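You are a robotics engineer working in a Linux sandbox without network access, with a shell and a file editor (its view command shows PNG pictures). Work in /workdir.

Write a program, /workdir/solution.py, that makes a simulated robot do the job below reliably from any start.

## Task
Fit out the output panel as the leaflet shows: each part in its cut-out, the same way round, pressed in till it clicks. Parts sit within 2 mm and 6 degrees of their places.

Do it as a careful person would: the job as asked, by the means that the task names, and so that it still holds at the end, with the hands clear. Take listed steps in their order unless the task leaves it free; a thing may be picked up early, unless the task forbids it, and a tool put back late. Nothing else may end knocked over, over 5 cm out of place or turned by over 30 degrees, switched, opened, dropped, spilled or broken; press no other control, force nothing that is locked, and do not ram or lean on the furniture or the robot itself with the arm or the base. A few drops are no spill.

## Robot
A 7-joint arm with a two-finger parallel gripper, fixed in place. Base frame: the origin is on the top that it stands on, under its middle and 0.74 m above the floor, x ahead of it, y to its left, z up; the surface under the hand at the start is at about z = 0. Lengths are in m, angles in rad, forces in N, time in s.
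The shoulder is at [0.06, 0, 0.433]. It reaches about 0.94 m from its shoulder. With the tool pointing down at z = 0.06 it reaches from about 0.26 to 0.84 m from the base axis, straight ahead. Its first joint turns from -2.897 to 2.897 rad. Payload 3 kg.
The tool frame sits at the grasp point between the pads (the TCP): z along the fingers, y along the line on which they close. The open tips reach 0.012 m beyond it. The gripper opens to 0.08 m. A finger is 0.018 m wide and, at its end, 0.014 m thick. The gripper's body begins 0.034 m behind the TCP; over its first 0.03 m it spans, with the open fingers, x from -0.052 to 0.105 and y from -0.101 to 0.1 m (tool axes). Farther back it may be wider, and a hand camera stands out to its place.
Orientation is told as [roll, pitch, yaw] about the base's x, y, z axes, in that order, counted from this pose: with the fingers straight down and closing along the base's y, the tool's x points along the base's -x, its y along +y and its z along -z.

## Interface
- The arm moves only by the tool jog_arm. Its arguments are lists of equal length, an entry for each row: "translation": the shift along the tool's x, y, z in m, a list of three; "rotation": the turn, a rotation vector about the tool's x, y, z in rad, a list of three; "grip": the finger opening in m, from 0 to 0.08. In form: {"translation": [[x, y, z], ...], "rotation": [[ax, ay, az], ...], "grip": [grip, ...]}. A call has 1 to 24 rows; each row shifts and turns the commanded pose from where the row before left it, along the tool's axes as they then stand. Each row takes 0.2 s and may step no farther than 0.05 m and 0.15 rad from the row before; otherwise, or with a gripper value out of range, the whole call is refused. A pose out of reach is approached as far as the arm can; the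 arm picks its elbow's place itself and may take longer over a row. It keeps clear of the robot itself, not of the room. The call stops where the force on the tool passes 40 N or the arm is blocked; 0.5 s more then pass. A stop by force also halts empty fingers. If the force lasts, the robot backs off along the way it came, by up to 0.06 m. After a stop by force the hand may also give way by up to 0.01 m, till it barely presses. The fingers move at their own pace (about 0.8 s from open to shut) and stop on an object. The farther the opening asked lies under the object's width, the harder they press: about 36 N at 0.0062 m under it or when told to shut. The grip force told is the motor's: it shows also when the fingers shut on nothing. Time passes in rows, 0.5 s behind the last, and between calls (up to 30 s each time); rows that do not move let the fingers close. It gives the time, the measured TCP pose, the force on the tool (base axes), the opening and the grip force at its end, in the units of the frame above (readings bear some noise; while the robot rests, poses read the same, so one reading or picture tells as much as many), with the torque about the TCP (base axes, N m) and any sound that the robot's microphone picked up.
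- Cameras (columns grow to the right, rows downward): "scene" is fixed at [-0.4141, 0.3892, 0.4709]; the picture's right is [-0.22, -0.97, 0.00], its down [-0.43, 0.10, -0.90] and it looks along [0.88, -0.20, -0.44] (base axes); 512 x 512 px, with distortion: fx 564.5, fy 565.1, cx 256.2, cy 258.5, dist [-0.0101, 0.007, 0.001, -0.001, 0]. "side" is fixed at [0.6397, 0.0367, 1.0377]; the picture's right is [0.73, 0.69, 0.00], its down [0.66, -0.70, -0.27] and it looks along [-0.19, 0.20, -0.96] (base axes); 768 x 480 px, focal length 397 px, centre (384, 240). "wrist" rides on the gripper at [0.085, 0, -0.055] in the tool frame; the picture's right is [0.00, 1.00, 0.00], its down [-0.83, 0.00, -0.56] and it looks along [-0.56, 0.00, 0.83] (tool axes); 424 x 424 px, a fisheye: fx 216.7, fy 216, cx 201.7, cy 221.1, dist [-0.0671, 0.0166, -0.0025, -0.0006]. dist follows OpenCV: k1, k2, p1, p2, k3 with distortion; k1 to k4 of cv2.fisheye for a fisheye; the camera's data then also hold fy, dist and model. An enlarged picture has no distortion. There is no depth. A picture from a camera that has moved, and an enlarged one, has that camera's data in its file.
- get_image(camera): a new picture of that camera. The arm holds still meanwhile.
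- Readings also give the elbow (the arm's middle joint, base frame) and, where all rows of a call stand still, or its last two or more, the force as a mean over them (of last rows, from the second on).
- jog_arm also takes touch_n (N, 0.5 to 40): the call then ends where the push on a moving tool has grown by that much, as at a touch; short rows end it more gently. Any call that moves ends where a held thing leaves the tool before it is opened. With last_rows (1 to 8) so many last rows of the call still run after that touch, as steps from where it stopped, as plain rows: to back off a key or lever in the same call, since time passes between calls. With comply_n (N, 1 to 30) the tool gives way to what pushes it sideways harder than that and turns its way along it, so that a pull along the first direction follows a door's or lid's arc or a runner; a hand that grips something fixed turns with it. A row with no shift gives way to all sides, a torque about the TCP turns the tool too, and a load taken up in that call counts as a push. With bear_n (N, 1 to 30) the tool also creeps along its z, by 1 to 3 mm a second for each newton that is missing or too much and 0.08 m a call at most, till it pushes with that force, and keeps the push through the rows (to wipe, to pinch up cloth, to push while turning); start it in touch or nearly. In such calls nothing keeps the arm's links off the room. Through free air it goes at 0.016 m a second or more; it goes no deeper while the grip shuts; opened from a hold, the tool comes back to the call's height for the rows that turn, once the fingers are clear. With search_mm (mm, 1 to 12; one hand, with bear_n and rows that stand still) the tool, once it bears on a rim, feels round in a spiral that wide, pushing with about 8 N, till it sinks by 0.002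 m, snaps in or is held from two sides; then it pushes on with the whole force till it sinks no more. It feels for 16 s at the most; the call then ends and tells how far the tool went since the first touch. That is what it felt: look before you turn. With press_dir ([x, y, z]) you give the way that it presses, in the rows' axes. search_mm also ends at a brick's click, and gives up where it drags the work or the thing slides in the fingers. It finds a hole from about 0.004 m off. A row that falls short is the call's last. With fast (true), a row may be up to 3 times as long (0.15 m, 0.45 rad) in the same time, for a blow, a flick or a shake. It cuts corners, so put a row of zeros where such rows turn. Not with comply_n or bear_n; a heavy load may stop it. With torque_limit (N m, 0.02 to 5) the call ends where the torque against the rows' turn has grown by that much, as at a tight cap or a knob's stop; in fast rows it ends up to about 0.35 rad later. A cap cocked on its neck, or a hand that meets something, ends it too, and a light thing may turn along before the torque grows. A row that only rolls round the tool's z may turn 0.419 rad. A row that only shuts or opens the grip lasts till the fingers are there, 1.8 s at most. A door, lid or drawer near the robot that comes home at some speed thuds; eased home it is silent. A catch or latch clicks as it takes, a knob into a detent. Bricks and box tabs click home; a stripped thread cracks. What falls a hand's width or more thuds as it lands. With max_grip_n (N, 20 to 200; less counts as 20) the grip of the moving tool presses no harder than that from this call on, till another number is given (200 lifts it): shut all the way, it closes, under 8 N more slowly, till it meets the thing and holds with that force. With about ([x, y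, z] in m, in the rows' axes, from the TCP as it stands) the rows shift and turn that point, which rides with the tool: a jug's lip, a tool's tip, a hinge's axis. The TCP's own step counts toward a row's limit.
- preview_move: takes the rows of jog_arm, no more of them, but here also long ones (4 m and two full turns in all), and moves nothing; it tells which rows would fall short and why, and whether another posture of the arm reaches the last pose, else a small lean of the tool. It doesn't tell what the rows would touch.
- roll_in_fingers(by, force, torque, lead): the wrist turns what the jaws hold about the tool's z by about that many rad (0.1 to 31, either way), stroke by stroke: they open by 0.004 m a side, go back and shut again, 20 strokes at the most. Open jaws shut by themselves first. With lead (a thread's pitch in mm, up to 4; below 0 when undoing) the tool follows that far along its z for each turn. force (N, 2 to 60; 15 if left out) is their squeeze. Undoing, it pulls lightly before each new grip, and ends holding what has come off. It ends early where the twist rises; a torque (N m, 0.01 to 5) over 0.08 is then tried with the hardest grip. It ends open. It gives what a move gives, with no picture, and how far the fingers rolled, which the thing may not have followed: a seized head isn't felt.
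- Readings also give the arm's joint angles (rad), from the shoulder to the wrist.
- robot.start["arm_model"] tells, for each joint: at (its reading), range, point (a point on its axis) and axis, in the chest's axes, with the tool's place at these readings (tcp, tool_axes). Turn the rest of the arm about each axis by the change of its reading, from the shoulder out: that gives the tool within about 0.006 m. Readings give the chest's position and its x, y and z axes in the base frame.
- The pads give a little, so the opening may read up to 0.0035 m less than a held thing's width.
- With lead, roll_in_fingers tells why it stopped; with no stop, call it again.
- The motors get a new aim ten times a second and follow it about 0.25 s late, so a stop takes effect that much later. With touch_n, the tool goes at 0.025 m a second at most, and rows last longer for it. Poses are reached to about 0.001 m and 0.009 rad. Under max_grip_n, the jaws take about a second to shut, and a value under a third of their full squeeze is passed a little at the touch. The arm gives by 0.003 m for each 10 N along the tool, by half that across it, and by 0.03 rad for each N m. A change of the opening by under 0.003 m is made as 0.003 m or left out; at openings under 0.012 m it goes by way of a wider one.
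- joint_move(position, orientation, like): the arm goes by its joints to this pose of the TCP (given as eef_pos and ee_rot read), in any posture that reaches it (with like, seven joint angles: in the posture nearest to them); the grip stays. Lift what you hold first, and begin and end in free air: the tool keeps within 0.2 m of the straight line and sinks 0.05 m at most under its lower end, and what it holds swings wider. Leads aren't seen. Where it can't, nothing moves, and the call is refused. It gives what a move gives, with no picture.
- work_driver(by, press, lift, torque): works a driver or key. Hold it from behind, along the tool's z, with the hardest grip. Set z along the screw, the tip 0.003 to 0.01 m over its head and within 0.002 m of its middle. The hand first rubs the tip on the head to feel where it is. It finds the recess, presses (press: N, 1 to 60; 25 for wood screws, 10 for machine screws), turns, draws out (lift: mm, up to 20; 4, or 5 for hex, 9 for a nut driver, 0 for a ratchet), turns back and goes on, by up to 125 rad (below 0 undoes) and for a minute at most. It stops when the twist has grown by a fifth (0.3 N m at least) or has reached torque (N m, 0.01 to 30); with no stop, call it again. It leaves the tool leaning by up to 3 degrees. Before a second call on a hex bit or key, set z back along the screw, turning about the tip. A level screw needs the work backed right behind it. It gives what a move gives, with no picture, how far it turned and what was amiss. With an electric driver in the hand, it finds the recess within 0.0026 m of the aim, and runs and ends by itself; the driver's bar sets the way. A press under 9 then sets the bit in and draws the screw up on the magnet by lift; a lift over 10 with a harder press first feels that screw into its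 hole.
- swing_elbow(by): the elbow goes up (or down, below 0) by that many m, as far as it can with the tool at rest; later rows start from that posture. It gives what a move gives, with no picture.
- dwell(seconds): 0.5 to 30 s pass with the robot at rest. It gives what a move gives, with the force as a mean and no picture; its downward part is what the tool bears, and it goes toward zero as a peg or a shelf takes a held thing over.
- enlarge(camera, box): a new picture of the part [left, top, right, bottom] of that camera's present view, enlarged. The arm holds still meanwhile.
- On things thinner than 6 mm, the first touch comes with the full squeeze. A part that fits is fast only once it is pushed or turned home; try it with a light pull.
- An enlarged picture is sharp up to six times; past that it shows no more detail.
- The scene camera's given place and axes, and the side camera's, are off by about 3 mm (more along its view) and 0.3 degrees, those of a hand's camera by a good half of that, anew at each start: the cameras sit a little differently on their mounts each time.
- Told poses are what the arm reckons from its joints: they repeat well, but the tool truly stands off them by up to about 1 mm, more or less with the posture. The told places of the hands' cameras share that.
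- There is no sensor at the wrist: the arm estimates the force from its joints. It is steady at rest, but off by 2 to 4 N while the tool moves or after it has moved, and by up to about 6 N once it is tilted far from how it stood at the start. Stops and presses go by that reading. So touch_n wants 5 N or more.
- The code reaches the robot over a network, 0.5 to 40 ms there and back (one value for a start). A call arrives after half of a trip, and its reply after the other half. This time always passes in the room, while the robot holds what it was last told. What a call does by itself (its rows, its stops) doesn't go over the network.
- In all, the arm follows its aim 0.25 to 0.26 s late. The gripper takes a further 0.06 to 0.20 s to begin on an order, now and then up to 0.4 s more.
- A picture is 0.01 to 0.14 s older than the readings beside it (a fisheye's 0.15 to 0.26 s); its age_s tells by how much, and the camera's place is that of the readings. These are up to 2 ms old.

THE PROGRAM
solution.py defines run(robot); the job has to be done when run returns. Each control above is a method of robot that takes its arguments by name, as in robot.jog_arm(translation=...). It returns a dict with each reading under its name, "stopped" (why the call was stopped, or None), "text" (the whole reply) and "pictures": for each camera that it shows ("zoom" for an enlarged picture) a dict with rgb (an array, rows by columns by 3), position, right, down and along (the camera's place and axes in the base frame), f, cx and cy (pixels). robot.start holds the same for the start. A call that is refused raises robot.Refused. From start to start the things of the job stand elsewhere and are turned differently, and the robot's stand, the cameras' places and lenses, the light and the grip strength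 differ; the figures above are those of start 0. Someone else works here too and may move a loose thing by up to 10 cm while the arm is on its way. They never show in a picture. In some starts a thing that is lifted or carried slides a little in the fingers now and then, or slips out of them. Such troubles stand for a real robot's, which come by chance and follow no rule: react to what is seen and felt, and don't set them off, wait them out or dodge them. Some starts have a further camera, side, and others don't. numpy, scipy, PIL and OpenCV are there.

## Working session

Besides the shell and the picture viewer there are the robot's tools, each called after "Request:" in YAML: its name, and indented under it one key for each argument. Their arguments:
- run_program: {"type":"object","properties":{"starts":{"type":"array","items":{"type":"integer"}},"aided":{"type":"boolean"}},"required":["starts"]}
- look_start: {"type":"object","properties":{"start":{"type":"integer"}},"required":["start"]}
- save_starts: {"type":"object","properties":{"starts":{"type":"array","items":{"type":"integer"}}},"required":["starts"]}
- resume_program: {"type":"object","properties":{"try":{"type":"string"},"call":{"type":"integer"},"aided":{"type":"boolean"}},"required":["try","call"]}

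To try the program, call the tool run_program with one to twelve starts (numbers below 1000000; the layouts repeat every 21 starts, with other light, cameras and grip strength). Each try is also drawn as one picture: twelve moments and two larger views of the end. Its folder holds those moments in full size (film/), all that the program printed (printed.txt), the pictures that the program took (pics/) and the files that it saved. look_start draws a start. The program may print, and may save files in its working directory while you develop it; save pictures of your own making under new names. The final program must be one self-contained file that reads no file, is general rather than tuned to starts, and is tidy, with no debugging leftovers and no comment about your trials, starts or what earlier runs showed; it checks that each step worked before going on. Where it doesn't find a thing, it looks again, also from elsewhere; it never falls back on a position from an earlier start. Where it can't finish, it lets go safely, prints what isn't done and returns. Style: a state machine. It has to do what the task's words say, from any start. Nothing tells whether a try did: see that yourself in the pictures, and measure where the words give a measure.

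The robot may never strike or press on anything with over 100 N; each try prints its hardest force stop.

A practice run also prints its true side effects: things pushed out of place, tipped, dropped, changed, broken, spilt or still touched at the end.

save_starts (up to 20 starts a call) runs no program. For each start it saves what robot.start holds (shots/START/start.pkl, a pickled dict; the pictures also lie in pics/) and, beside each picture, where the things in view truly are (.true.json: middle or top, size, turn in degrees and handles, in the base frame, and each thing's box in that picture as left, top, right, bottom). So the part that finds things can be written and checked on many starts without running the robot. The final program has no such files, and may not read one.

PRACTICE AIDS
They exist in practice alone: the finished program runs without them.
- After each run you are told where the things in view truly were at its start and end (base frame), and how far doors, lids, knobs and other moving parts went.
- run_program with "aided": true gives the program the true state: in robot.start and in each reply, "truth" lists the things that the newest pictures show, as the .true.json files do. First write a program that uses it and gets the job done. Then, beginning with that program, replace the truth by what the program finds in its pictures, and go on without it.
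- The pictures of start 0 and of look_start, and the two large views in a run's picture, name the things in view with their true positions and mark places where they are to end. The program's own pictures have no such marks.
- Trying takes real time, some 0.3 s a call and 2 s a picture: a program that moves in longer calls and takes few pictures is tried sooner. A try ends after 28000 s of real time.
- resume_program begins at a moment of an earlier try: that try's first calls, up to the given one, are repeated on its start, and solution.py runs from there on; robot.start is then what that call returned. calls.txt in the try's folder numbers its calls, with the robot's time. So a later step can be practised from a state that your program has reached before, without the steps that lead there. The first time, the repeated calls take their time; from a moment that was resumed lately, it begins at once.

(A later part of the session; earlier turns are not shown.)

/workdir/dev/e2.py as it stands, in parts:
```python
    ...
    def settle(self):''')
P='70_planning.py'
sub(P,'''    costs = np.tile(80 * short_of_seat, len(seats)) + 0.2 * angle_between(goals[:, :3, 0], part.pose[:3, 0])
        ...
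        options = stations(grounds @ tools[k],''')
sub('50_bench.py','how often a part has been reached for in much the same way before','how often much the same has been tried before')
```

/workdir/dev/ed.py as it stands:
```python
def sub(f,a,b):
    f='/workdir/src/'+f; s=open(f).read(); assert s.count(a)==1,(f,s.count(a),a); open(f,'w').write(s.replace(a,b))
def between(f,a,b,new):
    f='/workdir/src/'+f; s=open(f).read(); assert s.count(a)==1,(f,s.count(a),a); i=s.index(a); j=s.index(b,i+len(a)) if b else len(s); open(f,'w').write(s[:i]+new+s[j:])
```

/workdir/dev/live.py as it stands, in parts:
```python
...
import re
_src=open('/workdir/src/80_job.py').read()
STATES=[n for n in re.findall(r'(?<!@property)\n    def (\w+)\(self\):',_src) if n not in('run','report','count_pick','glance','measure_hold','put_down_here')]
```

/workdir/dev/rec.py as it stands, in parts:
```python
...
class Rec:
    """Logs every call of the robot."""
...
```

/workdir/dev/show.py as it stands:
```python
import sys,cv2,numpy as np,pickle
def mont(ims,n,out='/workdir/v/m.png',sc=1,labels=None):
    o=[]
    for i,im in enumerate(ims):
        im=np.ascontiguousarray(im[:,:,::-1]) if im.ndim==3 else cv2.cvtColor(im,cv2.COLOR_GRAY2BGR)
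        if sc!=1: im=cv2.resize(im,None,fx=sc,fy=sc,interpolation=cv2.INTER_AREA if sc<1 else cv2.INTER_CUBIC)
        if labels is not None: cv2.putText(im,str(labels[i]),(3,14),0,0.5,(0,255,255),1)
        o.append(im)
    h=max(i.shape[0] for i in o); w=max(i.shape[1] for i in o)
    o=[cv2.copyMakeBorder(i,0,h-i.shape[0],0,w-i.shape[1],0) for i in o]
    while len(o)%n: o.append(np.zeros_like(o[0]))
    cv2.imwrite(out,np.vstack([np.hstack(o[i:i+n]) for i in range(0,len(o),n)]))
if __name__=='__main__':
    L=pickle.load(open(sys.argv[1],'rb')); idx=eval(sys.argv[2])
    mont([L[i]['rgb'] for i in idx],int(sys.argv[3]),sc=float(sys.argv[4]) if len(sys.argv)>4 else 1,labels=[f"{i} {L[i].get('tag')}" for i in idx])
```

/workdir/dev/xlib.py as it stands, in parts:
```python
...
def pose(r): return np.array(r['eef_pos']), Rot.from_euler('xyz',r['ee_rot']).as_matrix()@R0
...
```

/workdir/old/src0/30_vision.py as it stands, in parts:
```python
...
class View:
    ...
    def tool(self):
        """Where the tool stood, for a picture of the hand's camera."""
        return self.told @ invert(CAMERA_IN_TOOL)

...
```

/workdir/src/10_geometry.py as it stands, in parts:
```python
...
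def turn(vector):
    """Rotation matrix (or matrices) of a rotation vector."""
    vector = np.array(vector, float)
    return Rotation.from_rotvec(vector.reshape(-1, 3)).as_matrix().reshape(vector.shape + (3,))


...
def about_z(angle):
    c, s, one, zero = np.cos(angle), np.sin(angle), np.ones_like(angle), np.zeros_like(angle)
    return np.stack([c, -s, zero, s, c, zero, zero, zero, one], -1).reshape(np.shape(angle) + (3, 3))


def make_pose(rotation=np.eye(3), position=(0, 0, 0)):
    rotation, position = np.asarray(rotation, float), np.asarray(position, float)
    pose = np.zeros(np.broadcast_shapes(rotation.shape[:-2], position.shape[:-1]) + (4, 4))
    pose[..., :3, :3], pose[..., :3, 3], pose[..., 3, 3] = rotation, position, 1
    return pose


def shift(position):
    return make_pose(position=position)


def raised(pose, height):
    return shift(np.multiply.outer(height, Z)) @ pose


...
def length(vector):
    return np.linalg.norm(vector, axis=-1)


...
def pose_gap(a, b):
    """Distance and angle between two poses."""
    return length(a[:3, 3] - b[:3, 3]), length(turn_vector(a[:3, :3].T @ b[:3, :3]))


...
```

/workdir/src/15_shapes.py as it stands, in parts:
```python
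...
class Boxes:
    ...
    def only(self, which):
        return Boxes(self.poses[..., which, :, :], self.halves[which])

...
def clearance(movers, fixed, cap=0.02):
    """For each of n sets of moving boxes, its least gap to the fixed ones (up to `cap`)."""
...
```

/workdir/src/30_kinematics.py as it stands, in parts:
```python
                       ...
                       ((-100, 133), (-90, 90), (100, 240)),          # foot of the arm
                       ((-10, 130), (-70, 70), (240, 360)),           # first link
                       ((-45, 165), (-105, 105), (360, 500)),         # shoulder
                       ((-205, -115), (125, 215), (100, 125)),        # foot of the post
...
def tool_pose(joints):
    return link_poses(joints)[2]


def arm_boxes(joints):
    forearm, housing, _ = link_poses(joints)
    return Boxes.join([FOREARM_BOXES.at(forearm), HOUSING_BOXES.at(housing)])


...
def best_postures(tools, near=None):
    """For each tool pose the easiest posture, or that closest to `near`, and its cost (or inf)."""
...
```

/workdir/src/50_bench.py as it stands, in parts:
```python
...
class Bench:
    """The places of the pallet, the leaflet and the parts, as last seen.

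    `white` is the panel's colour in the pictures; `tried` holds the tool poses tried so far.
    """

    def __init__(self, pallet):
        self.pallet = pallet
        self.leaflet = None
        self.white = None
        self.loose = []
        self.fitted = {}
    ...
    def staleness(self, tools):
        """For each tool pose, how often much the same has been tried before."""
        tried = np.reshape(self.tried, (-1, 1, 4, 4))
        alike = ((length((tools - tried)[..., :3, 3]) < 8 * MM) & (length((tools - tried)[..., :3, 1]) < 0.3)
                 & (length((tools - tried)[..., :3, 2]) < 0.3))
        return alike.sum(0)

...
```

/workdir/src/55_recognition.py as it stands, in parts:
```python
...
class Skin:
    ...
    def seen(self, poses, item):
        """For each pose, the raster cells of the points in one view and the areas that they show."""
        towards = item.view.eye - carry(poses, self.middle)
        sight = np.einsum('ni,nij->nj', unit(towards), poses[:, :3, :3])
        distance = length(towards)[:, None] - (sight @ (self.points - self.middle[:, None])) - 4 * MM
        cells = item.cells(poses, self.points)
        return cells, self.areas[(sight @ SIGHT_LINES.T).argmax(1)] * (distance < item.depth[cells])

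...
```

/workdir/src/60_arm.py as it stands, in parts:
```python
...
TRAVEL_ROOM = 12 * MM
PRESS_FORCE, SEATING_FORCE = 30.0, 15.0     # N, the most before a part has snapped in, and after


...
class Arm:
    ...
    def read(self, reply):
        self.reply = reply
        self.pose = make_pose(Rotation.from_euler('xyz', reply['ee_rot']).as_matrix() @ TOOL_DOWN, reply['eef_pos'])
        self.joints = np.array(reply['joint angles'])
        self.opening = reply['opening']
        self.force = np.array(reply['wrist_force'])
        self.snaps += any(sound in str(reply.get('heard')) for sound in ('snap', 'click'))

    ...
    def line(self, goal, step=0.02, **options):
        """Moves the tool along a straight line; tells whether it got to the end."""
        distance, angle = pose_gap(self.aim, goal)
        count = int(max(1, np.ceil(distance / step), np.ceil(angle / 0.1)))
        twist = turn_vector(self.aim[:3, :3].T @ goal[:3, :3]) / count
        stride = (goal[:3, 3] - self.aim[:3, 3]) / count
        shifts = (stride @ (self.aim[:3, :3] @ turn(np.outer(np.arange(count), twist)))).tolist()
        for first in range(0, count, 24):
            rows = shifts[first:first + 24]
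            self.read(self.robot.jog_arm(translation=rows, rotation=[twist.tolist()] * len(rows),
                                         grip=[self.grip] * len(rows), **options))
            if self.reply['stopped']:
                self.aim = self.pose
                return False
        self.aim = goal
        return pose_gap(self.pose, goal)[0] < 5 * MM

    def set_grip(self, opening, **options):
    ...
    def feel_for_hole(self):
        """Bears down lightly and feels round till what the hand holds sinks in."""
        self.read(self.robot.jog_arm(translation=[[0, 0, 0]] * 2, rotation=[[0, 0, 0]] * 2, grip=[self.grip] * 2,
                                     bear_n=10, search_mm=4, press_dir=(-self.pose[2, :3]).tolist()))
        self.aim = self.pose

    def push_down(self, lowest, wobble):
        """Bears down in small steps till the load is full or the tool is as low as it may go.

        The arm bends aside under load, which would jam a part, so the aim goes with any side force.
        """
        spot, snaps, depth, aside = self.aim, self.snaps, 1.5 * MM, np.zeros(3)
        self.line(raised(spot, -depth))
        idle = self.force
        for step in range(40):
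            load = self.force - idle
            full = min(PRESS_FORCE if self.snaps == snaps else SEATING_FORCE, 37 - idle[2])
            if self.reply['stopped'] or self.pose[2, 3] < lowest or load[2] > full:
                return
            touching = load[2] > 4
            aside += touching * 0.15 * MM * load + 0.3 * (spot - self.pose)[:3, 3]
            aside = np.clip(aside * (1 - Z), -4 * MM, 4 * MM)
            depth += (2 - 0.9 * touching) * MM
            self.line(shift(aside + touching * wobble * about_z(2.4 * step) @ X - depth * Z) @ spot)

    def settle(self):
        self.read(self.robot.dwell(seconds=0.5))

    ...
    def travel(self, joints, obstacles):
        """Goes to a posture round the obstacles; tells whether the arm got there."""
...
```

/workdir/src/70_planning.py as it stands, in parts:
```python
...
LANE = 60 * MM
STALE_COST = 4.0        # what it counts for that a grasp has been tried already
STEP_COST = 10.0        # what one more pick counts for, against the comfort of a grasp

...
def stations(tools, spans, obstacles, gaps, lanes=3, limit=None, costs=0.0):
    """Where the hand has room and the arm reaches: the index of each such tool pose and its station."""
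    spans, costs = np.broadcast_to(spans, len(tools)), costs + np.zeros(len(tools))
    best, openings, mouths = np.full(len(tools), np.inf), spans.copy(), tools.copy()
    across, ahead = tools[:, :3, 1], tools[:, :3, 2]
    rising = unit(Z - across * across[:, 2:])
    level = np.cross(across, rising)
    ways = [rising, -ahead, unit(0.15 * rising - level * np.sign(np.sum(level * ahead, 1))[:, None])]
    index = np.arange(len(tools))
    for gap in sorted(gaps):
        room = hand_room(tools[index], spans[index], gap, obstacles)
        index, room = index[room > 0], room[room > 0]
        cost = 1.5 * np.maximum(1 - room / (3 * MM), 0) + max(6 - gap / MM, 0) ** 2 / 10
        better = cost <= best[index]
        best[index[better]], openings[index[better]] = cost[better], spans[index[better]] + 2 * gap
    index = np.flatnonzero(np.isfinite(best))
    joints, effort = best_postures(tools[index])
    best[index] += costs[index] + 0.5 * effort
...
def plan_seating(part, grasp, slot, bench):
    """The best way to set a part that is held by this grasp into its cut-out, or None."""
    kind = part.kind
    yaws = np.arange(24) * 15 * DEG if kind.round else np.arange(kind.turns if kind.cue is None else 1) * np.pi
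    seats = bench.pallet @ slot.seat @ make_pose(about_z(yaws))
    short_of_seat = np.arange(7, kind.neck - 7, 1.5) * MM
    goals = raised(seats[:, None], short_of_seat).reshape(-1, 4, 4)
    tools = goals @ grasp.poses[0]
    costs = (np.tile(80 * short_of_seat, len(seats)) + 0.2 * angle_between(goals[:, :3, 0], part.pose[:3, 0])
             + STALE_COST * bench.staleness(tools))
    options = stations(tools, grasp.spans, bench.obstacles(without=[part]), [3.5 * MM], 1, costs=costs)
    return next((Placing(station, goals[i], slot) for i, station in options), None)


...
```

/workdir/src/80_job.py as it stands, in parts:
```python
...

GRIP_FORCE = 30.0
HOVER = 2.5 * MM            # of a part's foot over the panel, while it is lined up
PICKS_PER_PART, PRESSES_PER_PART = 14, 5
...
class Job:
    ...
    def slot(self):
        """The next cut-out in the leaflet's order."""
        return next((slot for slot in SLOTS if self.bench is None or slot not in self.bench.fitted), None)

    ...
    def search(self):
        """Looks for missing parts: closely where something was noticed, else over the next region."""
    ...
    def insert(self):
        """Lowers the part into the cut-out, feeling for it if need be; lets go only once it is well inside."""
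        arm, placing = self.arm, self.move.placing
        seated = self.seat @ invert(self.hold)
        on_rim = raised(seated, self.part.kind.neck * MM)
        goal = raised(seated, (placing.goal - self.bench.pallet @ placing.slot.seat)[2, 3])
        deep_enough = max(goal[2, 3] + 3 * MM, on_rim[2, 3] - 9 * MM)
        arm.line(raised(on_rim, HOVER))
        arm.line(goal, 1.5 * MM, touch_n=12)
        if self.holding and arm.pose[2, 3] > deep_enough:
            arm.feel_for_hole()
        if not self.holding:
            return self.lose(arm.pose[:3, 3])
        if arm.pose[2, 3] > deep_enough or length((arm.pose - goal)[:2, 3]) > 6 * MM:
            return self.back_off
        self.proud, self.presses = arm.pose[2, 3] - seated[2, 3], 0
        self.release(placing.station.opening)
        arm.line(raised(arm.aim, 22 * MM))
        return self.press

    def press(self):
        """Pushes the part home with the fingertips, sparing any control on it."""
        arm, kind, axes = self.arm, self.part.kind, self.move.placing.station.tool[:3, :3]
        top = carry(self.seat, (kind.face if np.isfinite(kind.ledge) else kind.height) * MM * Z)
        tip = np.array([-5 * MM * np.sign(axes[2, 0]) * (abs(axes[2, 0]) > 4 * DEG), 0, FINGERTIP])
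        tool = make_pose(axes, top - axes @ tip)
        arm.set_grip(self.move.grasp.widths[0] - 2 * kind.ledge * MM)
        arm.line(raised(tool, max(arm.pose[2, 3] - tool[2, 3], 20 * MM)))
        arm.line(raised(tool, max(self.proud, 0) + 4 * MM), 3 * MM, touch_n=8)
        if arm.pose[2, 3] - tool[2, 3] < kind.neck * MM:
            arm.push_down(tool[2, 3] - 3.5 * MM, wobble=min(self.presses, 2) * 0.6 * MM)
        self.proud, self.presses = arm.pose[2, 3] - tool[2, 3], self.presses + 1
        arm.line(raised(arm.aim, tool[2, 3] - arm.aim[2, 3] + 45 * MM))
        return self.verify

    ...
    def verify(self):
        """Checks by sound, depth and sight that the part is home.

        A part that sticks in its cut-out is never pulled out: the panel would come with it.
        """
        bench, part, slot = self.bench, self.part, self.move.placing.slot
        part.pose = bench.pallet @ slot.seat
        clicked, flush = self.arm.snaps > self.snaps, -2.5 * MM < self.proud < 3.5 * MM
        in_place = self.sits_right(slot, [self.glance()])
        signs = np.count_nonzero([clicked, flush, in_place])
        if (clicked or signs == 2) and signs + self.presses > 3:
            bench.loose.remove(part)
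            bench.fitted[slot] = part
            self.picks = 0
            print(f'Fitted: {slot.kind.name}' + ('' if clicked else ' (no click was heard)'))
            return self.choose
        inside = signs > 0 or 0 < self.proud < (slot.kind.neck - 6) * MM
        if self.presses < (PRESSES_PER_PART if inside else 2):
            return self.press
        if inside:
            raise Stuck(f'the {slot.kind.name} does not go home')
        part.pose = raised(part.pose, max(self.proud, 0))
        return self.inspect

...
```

View /workdir/v/m.png

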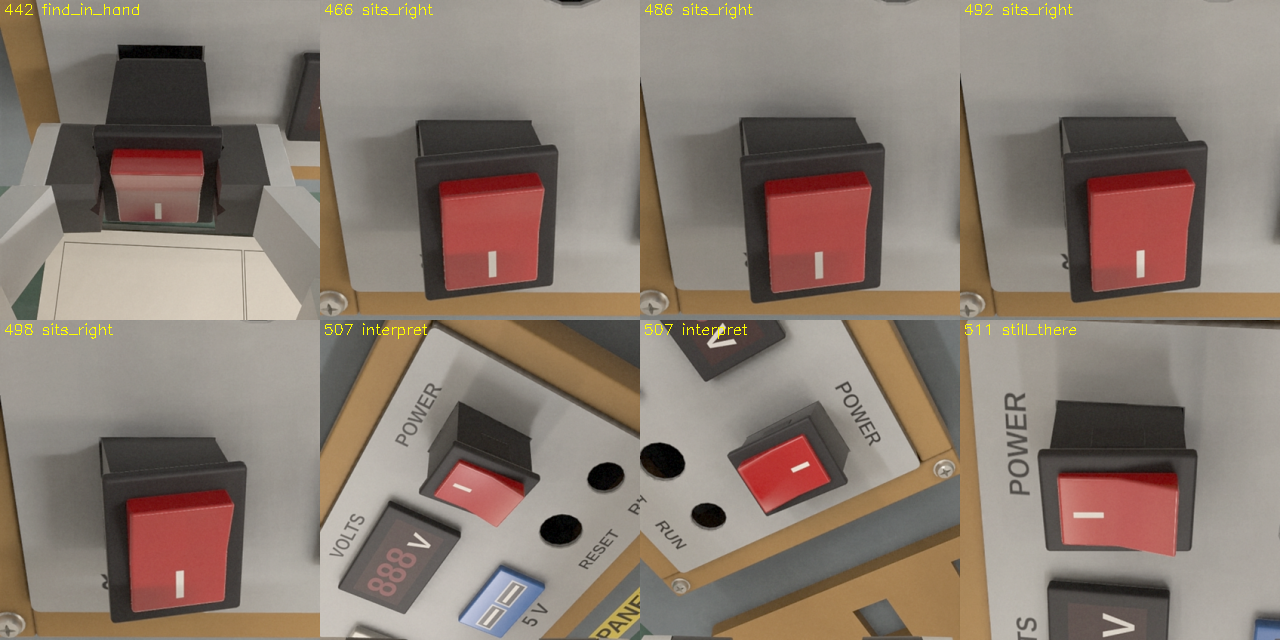

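```bash
cd /workdir/dev && export OMP_NUM_THREADS=1 OPENBLAS_NUM_THREADS=1 && cat > k9.py <<'EOF'
from lib import *
import re
ref=[];acc=[]
for f in sorted(glob.glob('../runs/0[12]*/log.txt')):
    op=0.08
    for l in open(f):
        m=re.search(r' op=(\S+)',l)
        if m: op=float(m[1])
        if 'joint_move REFUSED' in l: ref.append((f.split('/')[2],op,eval(re.search(r"'like': (\[.*?\])",l)[1]),l.split('REFUSED')[1][:25]))
        elif 'joint_move' in l and ' q=' in l: acc.append((f.split('/')[2],op,eval(re.search(r" q=(\[.*?\])",l)[1])))
print(len(ref),len(acc))
def gaps(q):
    T=tool_pose(q); 
    return np.array([[clearance(HAND_BOXES.only([i]).at(T),STAND_BOXES.only([j]),0.1) for j in range(5)] for i in range(6)]).transpose(2,0,1)/MM, clearance(arm_boxes(q),STAND_BOXES.only([0,1,2,3,4]),0.1)/MM
Q=np.array([a[2] for a in acc]); G,A=gaps(Q)
print('accepted: least gap hand box x stand box'); print(G.min(0).round()); print(np.sort(A)[:20].round())
Q=np.array([a[2] for a in ref]); G,A=gaps(Q); seen=set()
for r,g,a in zip(ref,G,A):
    i,j=np.unravel_index(g.argmin(),g.shape); key=(r[0],i,j,round(g.min()/4))
    if key in seen: continue
    seen.add(key); print(r[0],r[3],np.round(r[2],2),'hand',i,'stand',j,g.min().round(),'arm',a.round())
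EOF
python k9.py | cut -c1-170
```

```text
Traceback (most recent call last):
  File "/workdir/dev/k9.py", line 8, in <module>
    if m: op=float(m[1])
             ~~~~~^^^^^^
ValueError: could not convert string to float: 'None'
```

```bash
cd /workdir/dev && export OMP_NUM_THREADS=1 OPENBLAS_NUM_THREADS=1 && sed -i 's/ op=(\\S+)/ op=([0-9.]+)/' k9.py && python k9.py | cut -c1-170
```

```text
456 6884
accepted: least gap hand box x stand box
[[ 15.  50.  22.  30.  20.]
 [ 49.  90.  48.  79.  36.]
 [ 79. 100.  42.  51.  42.]
 [ 29.  73.  16.  20.  25.]
 [ 59. 100.  35.  42.  81.]
 [ 40.  86.  14.  19.  83.]]
[ 6.  8.  9. 10. 11. 11. 11. 13. 14. 14. 15. 15. 15. 15. 15. 16. 16. 16. 16. 16.]
012_start5  it found no way there; n [ 1.49 -0.13  0.15  2.1  -0.    1.11  0.33] hand 0 stand 0 100.0 arm 100.0
012_start5  it found no way there; n [ 1.29  0.26  0.06  2.91  0.8  -0.04  1.6 ] hand 0 stand 0 57.0 arm 47.0
012_start5  it found no way there; n [ 0.46 -0.84  0.8   2.94  0.68  1.    1.69] hand 3 stand 4 87.0 arm 40.0
012_start5  it found no way there; n [ 1.24  0.23  0.04  2.92 -0.55 -0.01 -1.31] hand 0 stand 0 64.0 arm 35.0
012_start5  it found no way there; n [ 1.51  0.24  0.01  2.88  0.14  0.03 -2.81] hand 0 stand 0 77.0 arm 68.0
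012_start5  it found no way there; n [ 1.49  0.24  0.01  2.88  0.    0.03 -2.95] hand 1 stand 0 92.0 arm 75.0
014_start54  it found no way there; n [ 0.02  0.63  0.15  2.15  0.28  0.91 -2.82] hand 0 stand 0 100.0 arm 100.0
015_start55  it found no way there; n [-1.17  0.36  0.04  2.56  0.14  0.35 -2.83] hand 0 stand 0 100.0 arm 100.0
015_start60  it found no way there; n [-0.21  0.71  0.04  1.98 -0.14  1.06 -3.21] hand 0 stand 0 100.0 arm 100.0
018_start81  it found no way there; n [-0.13  0.51  0.03  2.19  0.14  0.86 -2.97] hand 0 stand 0 100.0 arm 93.0
022_start89  it found no way there; n [0.75 0.84 0.04 1.8  0.28 1.34 0.22] hand 0 stand 0 100.0 arm 93.0
022_start90  it found no way there; n [ 0.03  0.34  0.33  2.82 -0.39 -0.06 -0.83] hand 0 stand 0 100.0 arm 32.0
023_start100  it found no way there; n [-0.04  0.35  0.3   2.9   1.86 -0.   -1.09] hand 5 stand 2 19.0 arm 58.0
023_start100  it found no way there; n [-0.33  0.37  0.53  2.87  2.05 -0.11 -1.34] hand 5 stand 2 18.0 arm 52.0
023_start105  it found no way there; n [ 0.07  0.66  0.1   2.11  0.29  0.86 -2.82] hand 0 stand 0 100.0 arm 100.0
023_start98  it found no way there; n [ 0.75  0.37 -0.19  2.73  0.13 -0.07  0.45] hand 0 stand 0 100.0 arm 80.0
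```

```bash
cd /workdir && grep -n "^  #\(7[4-9]\|8[0-9]\|9[0-8]\) " runs/023_start100/log.txt | grep -v REFUSED | cut -c1-190 | tail -5; cat > solution.py <<'EOF'
import sys; sys.path.insert(0,'/workdir/dev')
from lib import *
from rec import Rec
def run(robot):
    a=Arm.__new__(Arm); a.robot=Rec(robot); a.snaps=0; a.read(robot.dwell(seconds=0.5)); a.aim=a.pose; a.grip=0.058
    goal=tool_pose(np.array([-0.04,0.35,0.3,2.9,1.86,0,-1.09]))
    def say(t):
        g=[[clearance(HAND_BOXES.only([i]).at(a.pose[None]),STAND_BOXES.only([j]),0.1)[0]/MM for j in range(5)] for i in range(6)]
        print(t,(a.pose[:3,3]/MM).round(1),(a.aim[:3,3]/MM).round(1),a.joints.round(2),np.min(g,1).round(),a.reply['stopped'],a.reply['wrist_force'],{k:v for k,v in a.reply.items() if 'short' in k})
    say('start')
    goal[:3,3]=[0.2467,-0.0067,0.1031]
    a.line(goal); say('mouth')
    for dx in range(3):
        a.line(shift([-0.005,0,0])@a.aim); say('nearer'); print(a.reply['text'][:300])
    a.line(goal); a.line(raised(goal,-0.03)); say('down');  a.line(raised(goal,-0.058),touch_n=8); say('down')
EOF
```

```text
105:  #86 joint_move t=85.1 real=102+0.7 {} [0.2453, -0.0085, 0.1176] F=[1.8, -1.0, 0.7] op=0.058 dq=0.06 q=[-0.43, 0.38, 0.61, 2.85, 2.11, -0.15, -1.42] 
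109:  #90 joint_move t=86.6 real=103+0.8 {} [0.2459, -0.0085, 0.1578] F=[1.1, -0.5, -1.1] op=0.058 dq=0.03 q=[-0.85, 0.33, 0.95, 2.81, 2.45, -0.31, -1.85] 
111:  #92 joint_move t=88.0 real=103+0.7 {} [0.2487, -0.0112, 0.1252] F=[-0.3, -0.7, 0.9] op=0.058 dq=0.11 q=[-0.43, 0.35, 0.59, 2.84, 2.24, -0.16, -1.58] 
113:  #94 joint_move t=89.0 real=104+0.5 {} [0.2497, -0.0105, 0.1129] F=[0.1, -0.8, 1.3] op=0.058 dq=0.01 q=[-0.24, 0.35, 0.45, 2.87, 2.06, -0.08, -1.34] 
115:  #96 joint_move t=89.9 real=105+0.4 {} [0.2487, -0.0091, 0.1076] F=[0.0, -0.9, 1.1] op=0.058 dq=0.08 q=[-0.16, 0.36, 0.38, 2.87, 2.03, -0.05, -1.3] 
```

Request:
resume_program:
  try: "023_start100"
  call: 98

```text
start 100: the program ran to its end; ended at 114 s after 8 calls; force stops 0; side effects: none; picture: runs/024_start100/film.png
truly, at the start (base frame, m): mains outlet middle [0.299, 0.199, 0.028], turned -106.0 degrees; mains outlet middle [0.247, -0.006, 0.028], turned 60.0 degrees; volt meter middle [0.619, -0.202, 0.027], turned -45.0 degrees; charging module middle [0.551, -0.417, 0.015], turned -58.0 degrees; rocker switch middle [0.687, -0.337, 0.017], turned -69.0 degrees; reset breaker middle [0.681, -0.192, 0.024], turned -145.0 degrees; pilot lamp middle [0.484, -0.251, 0.022], turned -171.0 degrees; output panel middle [0.421, -0.081, 0.042], turned -45.0 degrees; panel leaflet middle [0.628, 0.072, 0.133], turned -49.0 degrees; output panel pallet middle [0.421, -0.081, 0.023], turned -45.0 degrees
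truly, at the end (base frame, m): mains outlet middle [0.299, 0.199, 0.028], turned -106.0 degrees; mains outlet middle [0.247, -0.006, 0.028], turned 60.0 degrees; volt meter middle [0.619, -0.202, 0.027], turned -45.0 degrees; charging module middle [0.551, -0.417, 0.015], turned -58.0 degrees; rocker switch middle [0.687, -0.337, 0.017], turned -69.0 degrees; reset breaker middle [0.681, -0.192, 0.024], turned -145.0 degrees; pilot lamp middle [0.484, -0.251, 0.022], turned -171.0 degrees; output panel middle [0.421, -0.081, 0.042], turned -45.0 degrees; output panel pallet middle [0.421, -0.081, 0.023], turned -45.0 degrees; panel leaflet middle [0.628, 0.072, 0.133], turned -49.0 degrees
start [256.9 -15.9 127. ] [256.9 -15.9 127. ] [-0.2   0.34  0.4   2.8   2.33 -0.18 -1.95] [ 90. 100.  79.  89.  41.  18.] None [0.9, -0.9, 0.9] {}
mouth [256.6 -15.6 126.3] [246.7  -6.7 103.1] [-0.19  0.34  0.39  2.8   2.33 -0.17 -1.94] [ 88. 100.  78.  87.  41.  18.] None [0.7, -1.5, 0.5] {}
nearer [256.7 -15.5 126.3] [241.7  -6.7 103.1] [-0.19  0.34  0.39  2.8   2.33 -0.17 -1.94] [ 88. 100.  78.  87.  41.  18.] None [0.4, -1.5, 0.4] {}
time_s: 109.2
eef_pos: [0.2567, -0.0155, 0.1263]
ee_rot: [-0.033, 0.084, -0.206]
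wrist_force: [0.4, -1.5, 0.4]
wrist_torque: [0.08, -0.01, 0.1]
opening: 0.058
grasp_force: 0.2
joint angles: [-0.192, 0.339, 0.393, 2.8, 2.325, -0.173, -1.937]
elbow: [0.2399, -0.0029, 0.7062]
out of reach, approached a
nearer [256.7 -15.5 126.3] [236.7  -6.7 103.1] [-0.19  0.34  0.39  2.8   2.33 -0.17 -1.94] [ 88. 100.  78.  87.  41.  18.] None [0.5, -1.5, 0.4] {}
time_s: 109.9
eef_pos: [0.2567, -0.0155, 0.1263]
ee_rot: [-0.033, 0.084, -0.206]
wrist_force: [0.5, -1.5, 0.4]
wrist_torque: [0.09, 0.0, 0.1]
opening: 0.058
grasp_force: 0.1
joint angles: [-0.192, 0.339, 0.393, 2.8, 2.325, -0.173, -1.937]
elbow: [0.2399, -0.0029, 0.7062]
out of reach, approached as 
nearer [256.7 -15.5 126.3] [231.7  -6.7 103.1] [-0.19  0.34  0.39  2.8   2.33 -0.17 -1.94] [ 88. 100.  78.  87.  41.  18.] None [0.6, -1.6, 0.5] {}
time_s: 110.6
eef_pos: [0.2567, -0.0155, 0.1263]
ee_rot: [-0.033, 0.084, -0.206]
wrist_force: [0.6, -1.6, 0.5]
wrist_torque: [0.1, 0.01, 0.1]
opening: 0.058
grasp_force: 0.1
joint angles: [-0.192, 0.339, 0.393, 2.8, 2.325, -0.173, -1.937]
elbow: [0.2399, -0.0029, 0.7062]
out of reach, approached as 
down [271.8 -12.1  96.6] [246.7  -6.7  73.1] [ 0.07  0.44  0.18  2.75  2.2  -0.08 -1.76] [ 88. 100.  94. 100.  56.  33.] None [0.5, -1.5, -0.5] {}
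down [274.  -13.7  68.9] [246.7  -6.7  45.1] [ 0.26  0.55 -0.    2.7   2.26  0.01 -1.8 ] [ 87. 100.  96. 100.  58.  35.] None [1.5, -1.1, -0.4] {}
```

```bash
cd /workdir && sed -n 2,3p runs/024_start100/log.txt | cut -c1-500; grep -h -o "'[a-z][^':]*': " runs/02[23]*/log.txt | sort | uniq -c | sort -rn | head -20; grep -l "out of reach" runs/0[12]*/log.txt; grep -h "out of reach" runs/02[23]*/log.txt | cut -c1-400 | head -5
```

```text
  #2 jog_arm t=109.2 real=1+0.4 {'n': 1, 'g': 0.058} [0.2567, -0.0155, 0.1263] F=[0.4, -1.5, 0.4] op=0.058 {'out of reach, approached as far as the arm can': "row 1 (row 1: the arm would meet the robot's body; short by 0.005 m and 0.0 rad)"}
  #3 jog_arm t=109.9 real=1+0.4 {'n': 1, 'g': 0.058} [0.2567, -0.0155, 0.1263] F=[0.5, -1.5, 0.4] op=0.058 {'out of reach, approached as far as the arm can': "row 1 (row 1: the arm would meet the robot's body; short by 0.005 m and 0.0 rad)"}
   9274 'n': 
   9274 'g': 
   4505 'mean force': 
   4262 'camera': 
   4238 'box': 
   3213 'seconds': 
   1576 'touch_n': 
    696 'stops so far': 
    318 'max_grip_n': 
    179 'position': 
    179 'orientation': 
    179 'like': 
    160 'heard': 
    132 'stopped': 
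     59 'stopped in row 10': 
     33 'stopped in row 9': 
     24 'taken': 
     14 'stopped in row 8': 
     11 'stopped in row 11': 
      5 'stopped in row 7': 
runs/024_start100/log.txt
```

```bash
cd /workdir && cat > solution.py <<'EOF'
import sys; sys.path.insert(0,'/workdir/dev')
from lib import *
from rec import Rec
import re
def run(robot):
    a=Arm.__new__(Arm); a.robot=Rec(robot); a.snaps=0; a.read(robot.dwell(seconds=0.5)); a.aim=a.pose; a.grip=0.058
    a.line(shift([0.06,0,0.03])@a.aim); out=[]
    for head in (0,-40,-80,40):
      for yaw,tilt,z in ((0,0,.1),(0,0,.04),(90,0,.04),(-90,0,.04),(-45,0,.04),(45,0,.07),(0,25,.04),(-70,20,.06)):
        d=about_z(head*DEG)@X; R=turn(np.cross(d,Z)*-tilt*DEG)@about_z((head+yaw)*DEG)@TOOL_DOWN
        up=make_pose(R,0.36*d+0.2*Z); q,c=best_postures(up[None])
        if not np.isfinite(c[0]) or not a.travel(q[0],STAND_BOXES): print('skip',head,yaw); continue
        first=0.33*d+z*Z-a.aim[:3,3]; rows=[(first@R).tolist()]+[(-0.006*d@R).tolist()]*23
        r=robot.preview_move(translation=rows,rotation=[[0,0,0]]*24,grip=[0.058]*24)
        m=re.search(r'row (\d+): ([^;]*); short by ([0-9.]+)',r['text'])
        if not m: print(head,yaw,'none',r['text'][-200:]); continue
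        P=make_pose(R,(0.33-0.006*(int(m[1])-1)+float(m[3]))*d+z*Z)
        g=np.array([[clearance(HAND_BOXES.only([i]).at(P[None]),STAND_BOXES.only([j]),0.1)[0]/MM for j in range(5)] for i in range(6)])
        q,c=best_postures(P[None]); print(head,yaw,tilt,z,'r',length(P[:2,3]).round(3),m[2][-22:],'gap',g.min(0).round(),'by',g.argmin(0),'arm',(clearance(arm_boxes(q),STAND_BOXES,0.1)/MM).round(),np.isfinite(c[0]))
EOF
```

```text
(no output)
```

Request:
resume_program:
  try: "023_start100"
  call: 98

```text
start 100: the program crashed; ended at 109 s after 2 calls; force stops 0; side effects: none; picture: runs/025_start100/film.png
truly, at the start (base frame, m): mains outlet middle [0.299, 0.199, 0.028], turned -106.0 degrees; mains outlet middle [0.247, -0.006, 0.028], turned 60.0 degrees; volt meter middle [0.619, -0.202, 0.027], turned -45.0 degrees; charging module middle [0.551, -0.417, 0.015], turned -58.0 degrees; rocker switch middle [0.687, -0.337, 0.017], turned -69.0 degrees; reset breaker middle [0.681, -0.192, 0.024], turned -145.0 degrees; pilot lamp middle [0.484, -0.251, 0.022], turned -171.0 degrees; output panel middle [0.421, -0.081, 0.042], turned -45.0 degrees; panel leaflet middle [0.628, 0.072, 0.133], turned -49.0 degrees; output panel pallet middle [0.421, -0.081, 0.023], turned -45.0 degrees
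truly, at the end (base frame, m): mains outlet middle [0.299, 0.199, 0.028], turned -106.0 degrees; mains outlet middle [0.247, -0.006, 0.028], turned 60.0 degrees; volt meter middle [0.619, -0.202, 0.027], turned -45.0 degrees; charging module middle [0.551, -0.417, 0.015], turned -58.0 degrees; rocker switch middle [0.687, -0.337, 0.017], turned -69.0 degrees; reset breaker middle [0.681, -0.192, 0.024], turned -145.0 degrees; pilot lamp middle [0.484, -0.251, 0.022], turned -171.0 degrees; output panel middle [0.421, -0.081, 0.042], turned -45.0 degrees; output panel pallet middle [0.421, -0.081, 0.023], turned -45.0 degrees; panel leaflet middle [0.628, 0.072, 0.133], turned -49.0 degrees
Traceback (most recent call last):
  File "solution.py", line 12, in run
    if not np.isfinite(c[0]) or not a.travel(q[0],STAND_BOXES): print('skip',head,yaw); continue
                                    ~~~~~~~~^^^^^^^^^^^^^^^^^^
  File "/workdir/src/60_arm.py", line 166, in travel
    way = next(islice(routes(self.joints, joints, self.bulk, obstacles), attempt, None), None)
                                                  ^^^^^^^^^
  File "/workdir/src/60_arm.py", line 92, in bulk
    return Boxes.join([HAND_BOXES, finger_boxes(self.opening)] + ([self.load] if self.load else []))
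                                                                                 ^^^^^^^^^
AttributeError: 'Arm' object has no attribute 'load'
```

```bash
cd /workdir && sed -i 's/a.snaps=0;/a.snaps=0; a.load=None;/' solution.py
```

```text
(no output)
```

Request:
resume_program:
  try: "023_start100"
  call: 98

```text
start 100: the program ran to its end; ended at 225 s after 74 calls; force stops 0; side effects: none; picture: runs/026_start100/film.png
truly, at the start (base frame, m): mains outlet middle [0.299, 0.199, 0.028], turned -106.0 degrees; mains outlet middle [0.247, -0.006, 0.028], turned 60.0 degrees; volt meter middle [0.619, -0.202, 0.027], turned -45.0 degrees; charging module middle [0.551, -0.417, 0.015], turned -58.0 degrees; rocker switch middle [0.687, -0.337, 0.017], turned -69.0 degrees; reset breaker middle [0.681, -0.192, 0.024], turned -145.0 degrees; pilot lamp middle [0.484, -0.251, 0.022], turned -171.0 degrees; output panel middle [0.421, -0.081, 0.042], turned -45.0 degrees; panel leaflet middle [0.628, 0.072, 0.133], turned -49.0 degrees; output panel pallet middle [0.421, -0.081, 0.023], turned -45.0 degrees
truly, at the end (base frame, m): mains outlet middle [0.299, 0.199, 0.028], turned -106.0 degrees; mains outlet middle [0.247, -0.006, 0.028], turned 60.0 degrees; volt meter middle [0.619, -0.202, 0.027], turned -45.0 degrees; charging module middle [0.551, -0.417, 0.015], turned -58.0 degrees; rocker switch middle [0.687, -0.337, 0.017], turned -69.0 degrees; reset breaker middle [0.681, -0.192, 0.024], turned -145.0 degrees; pilot lamp middle [0.484, -0.251, 0.022], turned -171.0 degrees; output panel middle [0.421, -0.081, 0.042], turned -45.0 degrees; output panel pallet middle [0.421, -0.081, 0.023], turned -45.0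 degrees; panel leaflet middle [0.628, 0.072, 0.133], turned -49.0 degrees
29  meet the robot's body gap [ 23.  67.  24.  84. 100.] by [5 5 5 4 0] arm [30.] True
0 -70 20 0.06 r 0.23  meet the robot's body gap [ 24.  64.  10.  41. 100.] by [0 0 0 3 0] arm [24.] True
-40 0 0 0.1 r 0.245  meet the robot's body gap [ 43.  76. -14.  44. 100.] by [0 5 5 4 0] arm [11.] True
-40 0 0 0.04 r 0.3  meet the robot's body gap [ -3.  44.  29. 100. 100.] by [5 5 5 0 0] arm [5.] True
-40 90 0 0.04 r 0.297  meet the robot's body gap [ -5.  31.  25.  67. 100.] by [0 0 3 3 0] arm [2.] True
-40 -90 0 0.04 r 0.296  meet the robot's body gap [ -6.  30.  24.  67. 100.] by [0 0 3 3 0] arm [1.] True
-40 -45 0 0.04 r 0.228  meet the robot's body gap [ -1.  17.  14.  56. 100.] by [0 0 2 2 0] arm [21.] True
-40 45 0 0.07 r 0.218  meet the robot's body gap [  4.  41.  -3.  24. 100.] by [0 0 3 3 0] arm [1.] True
-40 0 25 0.04 r 0.202  meet the robot's body gap [ -0.  36. -16.  71. 100.] by [0 0 5 4 0] arm [-3.] True
-40 -70 20 0.06 r 0.239  meet the robot's body gap [ 10.  51.  21.  56. 100.] by [0 0 0 3 0] arm [10.] True
-80 0 0 0.1 r 0.203  meet the robot's body gap [ 46.  76.  -2.  54. 100.] by [5 5 5 4 0] arm [35.] True
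-80 0 0 0.04 r 0.239  meet the robot's body gap [ -0.  29.  33. 100. 100.] by [5 5 5 0 0] arm [12.] True
-80 90 0 0.04 r 0.236  meet the robot's body gap [ -3.  12.  27.  72. 100.] by [0 0 3 3 0] arm [9.] True
-80 -90 0 0.04 r 0.236  meet the robot's body gap [ -3.  12.  27.  72. 100.] by [0 0 3 3 0] arm [9.] True
-80 -45 0 0.04 r 0.225 (1 is at the shoulder) gap [ -3.  25.  32.  88. 100.] by [5 5 5 3 0] arm [65.] True
-80 45 none every row is in reach
-80 0 none every row is in reach
-80 -70 none every row is in reach
40 0 0 0.1 r 0.257  meet the robot's body gap [ 34.  76.  -8.  49. 100.] by [0 5 5 4 0] arm [13.] True
40 0 0 0.04 r 0.307  meet the robot's body gap [ -3.  50.  36. 100. 100.] by [5 5 5 0 0] arm [5.] True
40 90 0 0.04 r 0.306  meet the robot's body gap [ -8.  40.  34.  73. 100.] by [0 0 3 3 0] arm [4.] True
40 -90 0 0.04 r 0.308  meet the robot's body gap [ -7.  42.  36.  75. 100.] by [0 0 3 3 0] arm [5.] True
40 -45 0 0.04 r 0.329  meet the robot's body gap [ -3.  95.  83. 100. 100.] by [5 5 3 0 0] arm [22.] True
40 45 0 0.07 r 0.264  meet the robot's body gap [  4.  54.  39.  61. 100.] by [0 0 2 2 0] arm [20.] True
40 0 25 0.04 r 0.25  meet the robot's body gap [-10.  54.  19.  90. 100.] by [0 5 5 4 0] arm [33.] True
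40 -70 20 0.06 r 0.23  meet the robot's body gap [  6.  50. -12.  32. 100.] by [0 0 0 3 0] arm [29.] True
```

```bash
cd /workdir && head -8 runs/026_start100/printed.txt; cat dev/p4.py
```

```text
0 0 0 0.1 r 0.271  meet the robot's body gap [ 47.  93.  27.  62. 100.] by [5 5 5 4 0] arm [49.] True
0 0 0 0.04 r 0.252  meet the robot's body gap [ -3.  43.   8.  88. 100.] by [5 5 5 2 0] arm [43.] True
0 90 0 0.04 r 0.263  meet the robot's body gap [  9.  44.  18.  58. 100.] by [0 0 3 3 0] arm [14.] True
0 -90 0 0.04 r 0.251  meet the robot's body gap [ -3.  32.   6.  55. 100.] by [0 0 3 3 0] arm [10.] True
0 -45 0 0.04 r 0.231  meet the robot's body gap [ -7.  29.  -0.  54. 100.] by [0 0 3 3 0] arm [32.] True
0 45 0 0.07 r 0.225  meet the robot's body gap [  4.  41.  -6.  24. 100.] by [0 0 3 3 0] arm [-8.] True
0 0 25 0.04 r 0.229  meet the robot's body gap [ 23.  67.  24.  84. 100.] by [5 5 5 4 0] arm [30.] True
0 -70 20 0.06 r 0.23  meet the robot's body gap [ 24.  64.  10.  41. 100.] by [0 0 0 3 0] arm [24.] True
from lib import *
R=pickle.load(open('poses.pkl','rb'))
def settle(kind,goal):
    up=goal[2,:3]
    if up[2]>0.9: return make_pose(about_z(np.arctan2(goal[1,0],goal[0,0])),goal[:3,3]*[1,1,0]+Z*carry(goal,kind.shape.corners)[:,2].min())
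    return goal
for s in eval(sys.argv[1]):
    D=data(s); b=Bench(D['pallet']); b.leaflet=D['leaflet']; b.loose=[Part(BYNAME[t['name']],p,True) for (t,V),p in zip(D['parts'],R[s])]
    b.loose.sort(key=lambda p:KINDS.index(p.kind)); out=[]; t0=time.time()
    for part,slot in zip(list(b.loose),SLOTS):
        txt=f'{part.kind.name.split()[-1][:3]}{part.tilt/DEG:.0f}:'
        for step in range(4):
            m=plan_move(part,slot,b)
            if m and m.placing.slot: txt+=f'F{m.cost:.0f}'; break
            if not m: txt+='NONE!!!!'; break
            m.goal=m.placing.goal; m.place=m.placing.station; G=invert(m.goal)@m.place.tool; tw=pose_gap(part.pose@G,m.pick.tool)[1]/DEG
            txt+=('ax' if abs(G[2,1])>.5 else '')+(f'tw{tw:.0f}' if tw>1 else '')+f'>{angle_between(m.goal[:3,2],Z)/DEG:.0f}'+('^' if carry(m.goal,part.kind.shape.corners)[:,2].min()>.008 else '')+f'({m.pick.cost:.0f},{m.place.cost%10:.0f}) '
            part.pose=settle(part.kind,m.goal)
        out.append(txt); b.loose.remove(part); b.fitted[slot]=Part(slot.kind,b.pallet@slot.seat)
    print(s,' | '.join(out),round(time.time()-t0),flush=True)
```

```bash
cd /workdir/dev && cat > e1.py <<'EOF'
from ed import *
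sub('30_kinematics.py',"""                       ((-10, 130), (-70, 70), (240, 360)),           # first link
""","""                       ((100, 160), (-60, 60), (120, 240)),           # room that it keeps in front
                       ((-10, 130), (-70, 70), (240, 360)),           # first link
""")
sub('60_arm.py',"""            if self.reply['stopped']:
                self.aim = self.pose
                return False
        self.aim = goal
        return pose_gap(self.pose, goal)[0] < 5 * MM
""","""            if self.reply['stopped'] or 'out of reach' in self.reply['text']:
                self.aim = self.pose
                return False
        self.aim = goal
        return True
""")
sub('60_arm.py',"""PRESS_FORCE, SEATING_FORCE = 30.0, 15.0     # N, the most before a part has snapped in, and after
""","""SEATING_FORCE = 15.0        # N, enough once a part has snapped in
""")
between('60_arm.py',"    def push_down(","    def settle(",'''    def push_down(self, lowest, force, wobble=0.0):
        """Goes down in small steps till the tool is at the lowest height or bears with the force.

        The arm bends aside under load, which would jam a part, so the aim goes with any side force.
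        """
        spot, snaps, depth, aside = self.aim, self.snaps, 1.5 * MM, np.zeros(3)
        going = self.line(raised(spot, -depth))
        idle = self.force
        for step in range(40):
            load, left = self.force - idle, self.pose[2, 3] - lowest
            enough = min(force, 37 - idle[2], SEATING_FORCE if self.snaps > snaps else np.inf)
            if not going or left < 0.5 * MM or load[2] > enough:
                return
            touching = length(load) > 4
            aside += touching * 0.15 * MM * load + 0.3 * (spot - self.pose)[:3, 3]
            aside = np.clip(aside * (1 - Z), -4 * MM, 4 * MM)
            depth += min(1.1 * MM if touching else 2 * MM, left)
            going = self.line(shift(aside + touching * wobble * about_z(2.4 * step) @ X - depth * Z) @ spot)

    def ease_off(self):
        """Takes the load off the tool where it stands."""
        if pose_gap(self.aim, self.pose)[0] > 1 * MM:
            self.line(make_pose(self.aim[:3, :3], self.pose[:3, 3]))

''')
sub('80_job.py',"""        arm.line(raised(on_rim, HOVER))
        arm.line(goal, 1.5 * MM, touch_n=12)
        if self.holding and arm.pose[2, 3] > deep_enough:
            arm.feel_for_hole()
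""","""        arm.line(raised(on_rim, HOVER + 1 * MM))
        arm.push_down(goal[2, 3], INSERT_FORCE)
        arm.ease_off()
        if self.holding and arm.pose[2, 3] > deep_enough:
            arm.feel_for_hole()
""")
sub('80_job.py',"arm.push_down(tool[2, 3] - 3.5 * MM, wobble=","arm.push_down(tool[2, 3] - 4 * MM, PRESS_FORCE, wobble=")
sub('80_job.py',"GRIP_FORCE = 30.0\n","GRIP_FORCE, INSERT_FORCE, PRESS_FORCE = 30.0, 10.0, 30.0\nCATCH_HEIGHT = 12.5 * MM    # a part that stands less proud than this is held by its catches\n")
sub('80_job.py',"""        inside = signs > 0 or 0 < self.proud < (slot.kind.neck - 6) * MM
        if self.presses < (PRESSES_PER_PART if inside else 2):
            return self.press
        if inside:
""","""        caught = clicked or -2.5 * MM < self.proud < CATCH_HEIGHT
        if self.presses < (PRESSES_PER_PART if caught else 2):
            return self.press
        if caught:
""")
sub('80_job.py',"""        A part that sticks in its cut-out is never pulled out: the panel would come with it.
""","""        The fewer the signs, the more presses it gets before they count.  A part that sticks in
        its catches is never pulled out, as the panel would come with it.
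""")
sub('80_job.py',"""            self.picks = 0
""","""            self.picks, bench.tried = 0, []
""")
sub('50_bench.py',"""        \"\"\"For each tool pose, how often much the same has been tried before.\"\"\"""","""        \"\"\"For each tool pose, a cost for how often much the same has been tried; inf if too often.\"\"\"""")
sub('50_bench.py',"        return alike.sum(0)","        return np.array([0, 4, 8, np.inf])[np.minimum(alike.sum(0), 3)]")
sub('50_bench.py',"the tool poses tried so far.","the tool poses tried for this cut-out.")
s=open('/workdir/src/70_planning.py').read().replace("STALE_COST * bench.staleness","bench.staleness").replace("STALE_COST = 4.0        # what it counts for that a grasp has been tried already\n","")
open('/workdir/src/70_planning.py','w').write(s)
sub('70_planning.py',"""    index = np.arange(len(tools))
    for gap""","""    index = np.flatnonzero(np.isfinite(costs))
    for gap""")
EOF
python e1.py; grep -n "line(" ../src/80_job.py | grep -i "if \|and \|not "; export OMP_NUM_THREADS=1 OPENBLAS_NUM_THREADS=1; (python p4.py "SETS[:10]" > o1.txt &) ; python p4.py "SETS[10:]" > o2.txt; sleep 20; cat o1.txt o2.txt | cut -c1-210
```

```text
230:        if not arm.line(self.move.pick.mouth, 5 * MM, touch_n=15) and self.holding:
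282:        if arm.line(raised(tool, 4 * MM), 5 * MM, touch_n=10):
1 out31:>0(0,1) F2 | out0:F4 | met1:F2 | mod83:>0(1,1) F2 | swi0:F3 | lam86:ax>86(6,4) >0(4,1) F2 | bre55:>0(3,1) F2 3
2 out0:F3 | out0:F3 | met1:F2 | mod180:>90(4,2) >0(1,1) F2 | swi170:tw17>90^(11,1) >0(1,2) F2 | lam85:>85(5,3) >0(5,1) F2 | bre84:tw30>4^(14,6) F2 9
3 out25:>0(0,1) F2 | out0:F4 | met34:>0(0,1) F2 | mod180:>90(4,2) >0(1,1) F2 | swi85:>0(0,1) F2 | lam48:>0(4,1) F2 | bre83:>0(3,2) F2 4
4 out0:F2 | out0:F2 | met82:>82(0,3) >0(1,1) F2 | mod83:>0(4,1) F2 | swi0:F2 | lam86:ax>86(6,4) tw7>0^(4,4) F2 | bre83:>4^(3,8) F2 5
6 out0:F2 | out0:F4 | met1:F2 | mod83:tw30>0(13,2) F2 | swi84:tw15>4(8,3) F2 | lam85:ax>85(4,4) tw6>0^(6,2) F2 | bre85:ax>85(9,3) >0(5,1) F2 7
7 out26:>0(0,1) F2 | out0:F2 | met1:F2 | mod47:>0(0,1) F2 | swi84:axtw16>84(13,4) >0(0,1) F2 | lam85:tw45>0^(21,4) F2 | bre85:tw45>0(21,1) F2 6
8 out0:F2 | out82:>0(0,1) F2 | met27:tw7>0(1,1) F2 | mod84:>0(4,1) F2 | swi133:>90^(1,1) >4(1,3) F2 | lam85:tw5>4^(4,8) F2 | bre83:tw6>0(4,1) F2 5
9 out0:F2 | out0:F2 | met1:F2 | mod83:>8(2,5) F2 | swi85:ax>85(6,3) >0(1,2) F2 | lam85:tw15>4^(13,4) F2 | bre82:axtw7>82(12,3) >0(4,2) F2 5
10 out0:F2 | out0:>0(0,1) F2 | met31:>0(0,1) F2 | mod83:>0(3,2) F2 | swi84:ax>84(6,3) >0(0,1) F2 | lam85:ax>85(5,3) tw4>0(5,2) F2 | bre84:tw15>0(9,2) F2 6
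11 out3:F2 | out1:>0(0,1) F2 | met1:F2 | mod83:tw15>0(10,1) F2 | swi85:>0(1,1) F2 | lam80:tw5>0(4,2) F2 | bre85:ax>85(12,4) >0^(3,2) F2 4
12 out1:F2 | out24:tw7>0(6,1) F2 | met1:F2 | mod94:ax>94(2,3) tw7>4(4,3) F2 | swi170:>90(3,1) >0(1,2) F2 | lam51:>0(4,1) F2 | bre85:ax>85(9,3) tw5>0^(4,2) F2 8
13 out0:F3 | out0:>0(0,1) F2 | met1:F2 | mod48:>0(0,1) F2 | swi72:tw46>0(17,1) F2 | lam52:>0(3,1) F2 | bre84:>0(3,2) F2 3
14 out82:tw15>0(7,1) F2 | out0:F3 | met1:F2 | mod89:>0(1,1) F2 | swi0:F4 | lam85:ax>85(5,4) tw6>0^(6,2) F2 | bre84:>0(2,1) F2 3
15 out0:F2 | out82:tw15>4(7,3) F2 | met0:F2 | mod180:>90(4,2) >0(1,1) F2 | swi85:>0(1,2) F2 | lam86:>4^(4,7) F2 | bre85:ax>85(9,3) tw5>0^(4,2) F2 7
16 out0:F2 | out0:F4 | met1:F2 | mod180:>90(2,3) >4(1,3) F2 | swi0:F2 | lam86:>4^(4,7) F2 | bre85:tw17>4^(10,9) F2 5
17 out0:F2 | out0:F2 | met83:>0(0,2) F2 | mod180:tw15>90(10,2) >0(1,1) F2 | swi39:>0(0,1) F2 | lam87:tw3>0^(6,2) F2 | bre129:>90(2,1) >0^(3,2) F2 7
18 out0:F3 | out0:F5 | met38:>0(0,1) F2 | mod180:>180(2,3) >90(1,2) >0(1,1) F2 | swi0:F2 | lam86:axtw30>86(19,3) >0(5,1) F2 | bre85:axtw5>85(13,3) >0(4,2) F2 10
19 out0:F4 | out0:>0(0,1) F2 | met82:>82(0,3) >0(1,1) F2 | mod81:>0(1,2) F2 | swi1:F3 | lam85:axtw16>85(9,4) >0(5,2) F2 | bre85:ax>85(9,3) >0^(3,1) F2 7
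20 out0:F2 | out0:>0(0,1) F2 | met1:F2 | mod81:>0(1,2) F2 | swi85:>0(1,2) F2 | lam86:tw7>8^(4,1) F2 | bre54:>0(3,1) F2 3
21 out39:>0(0,1) F2 | out82:>0(2,1) F2 | met83:>15(0,8) F2 | mod89:>0(0,1) F2 | swi0:F2 | lam85:tw31>0^(16,2) F2 | bre54:>0(2,2) F2 4
```

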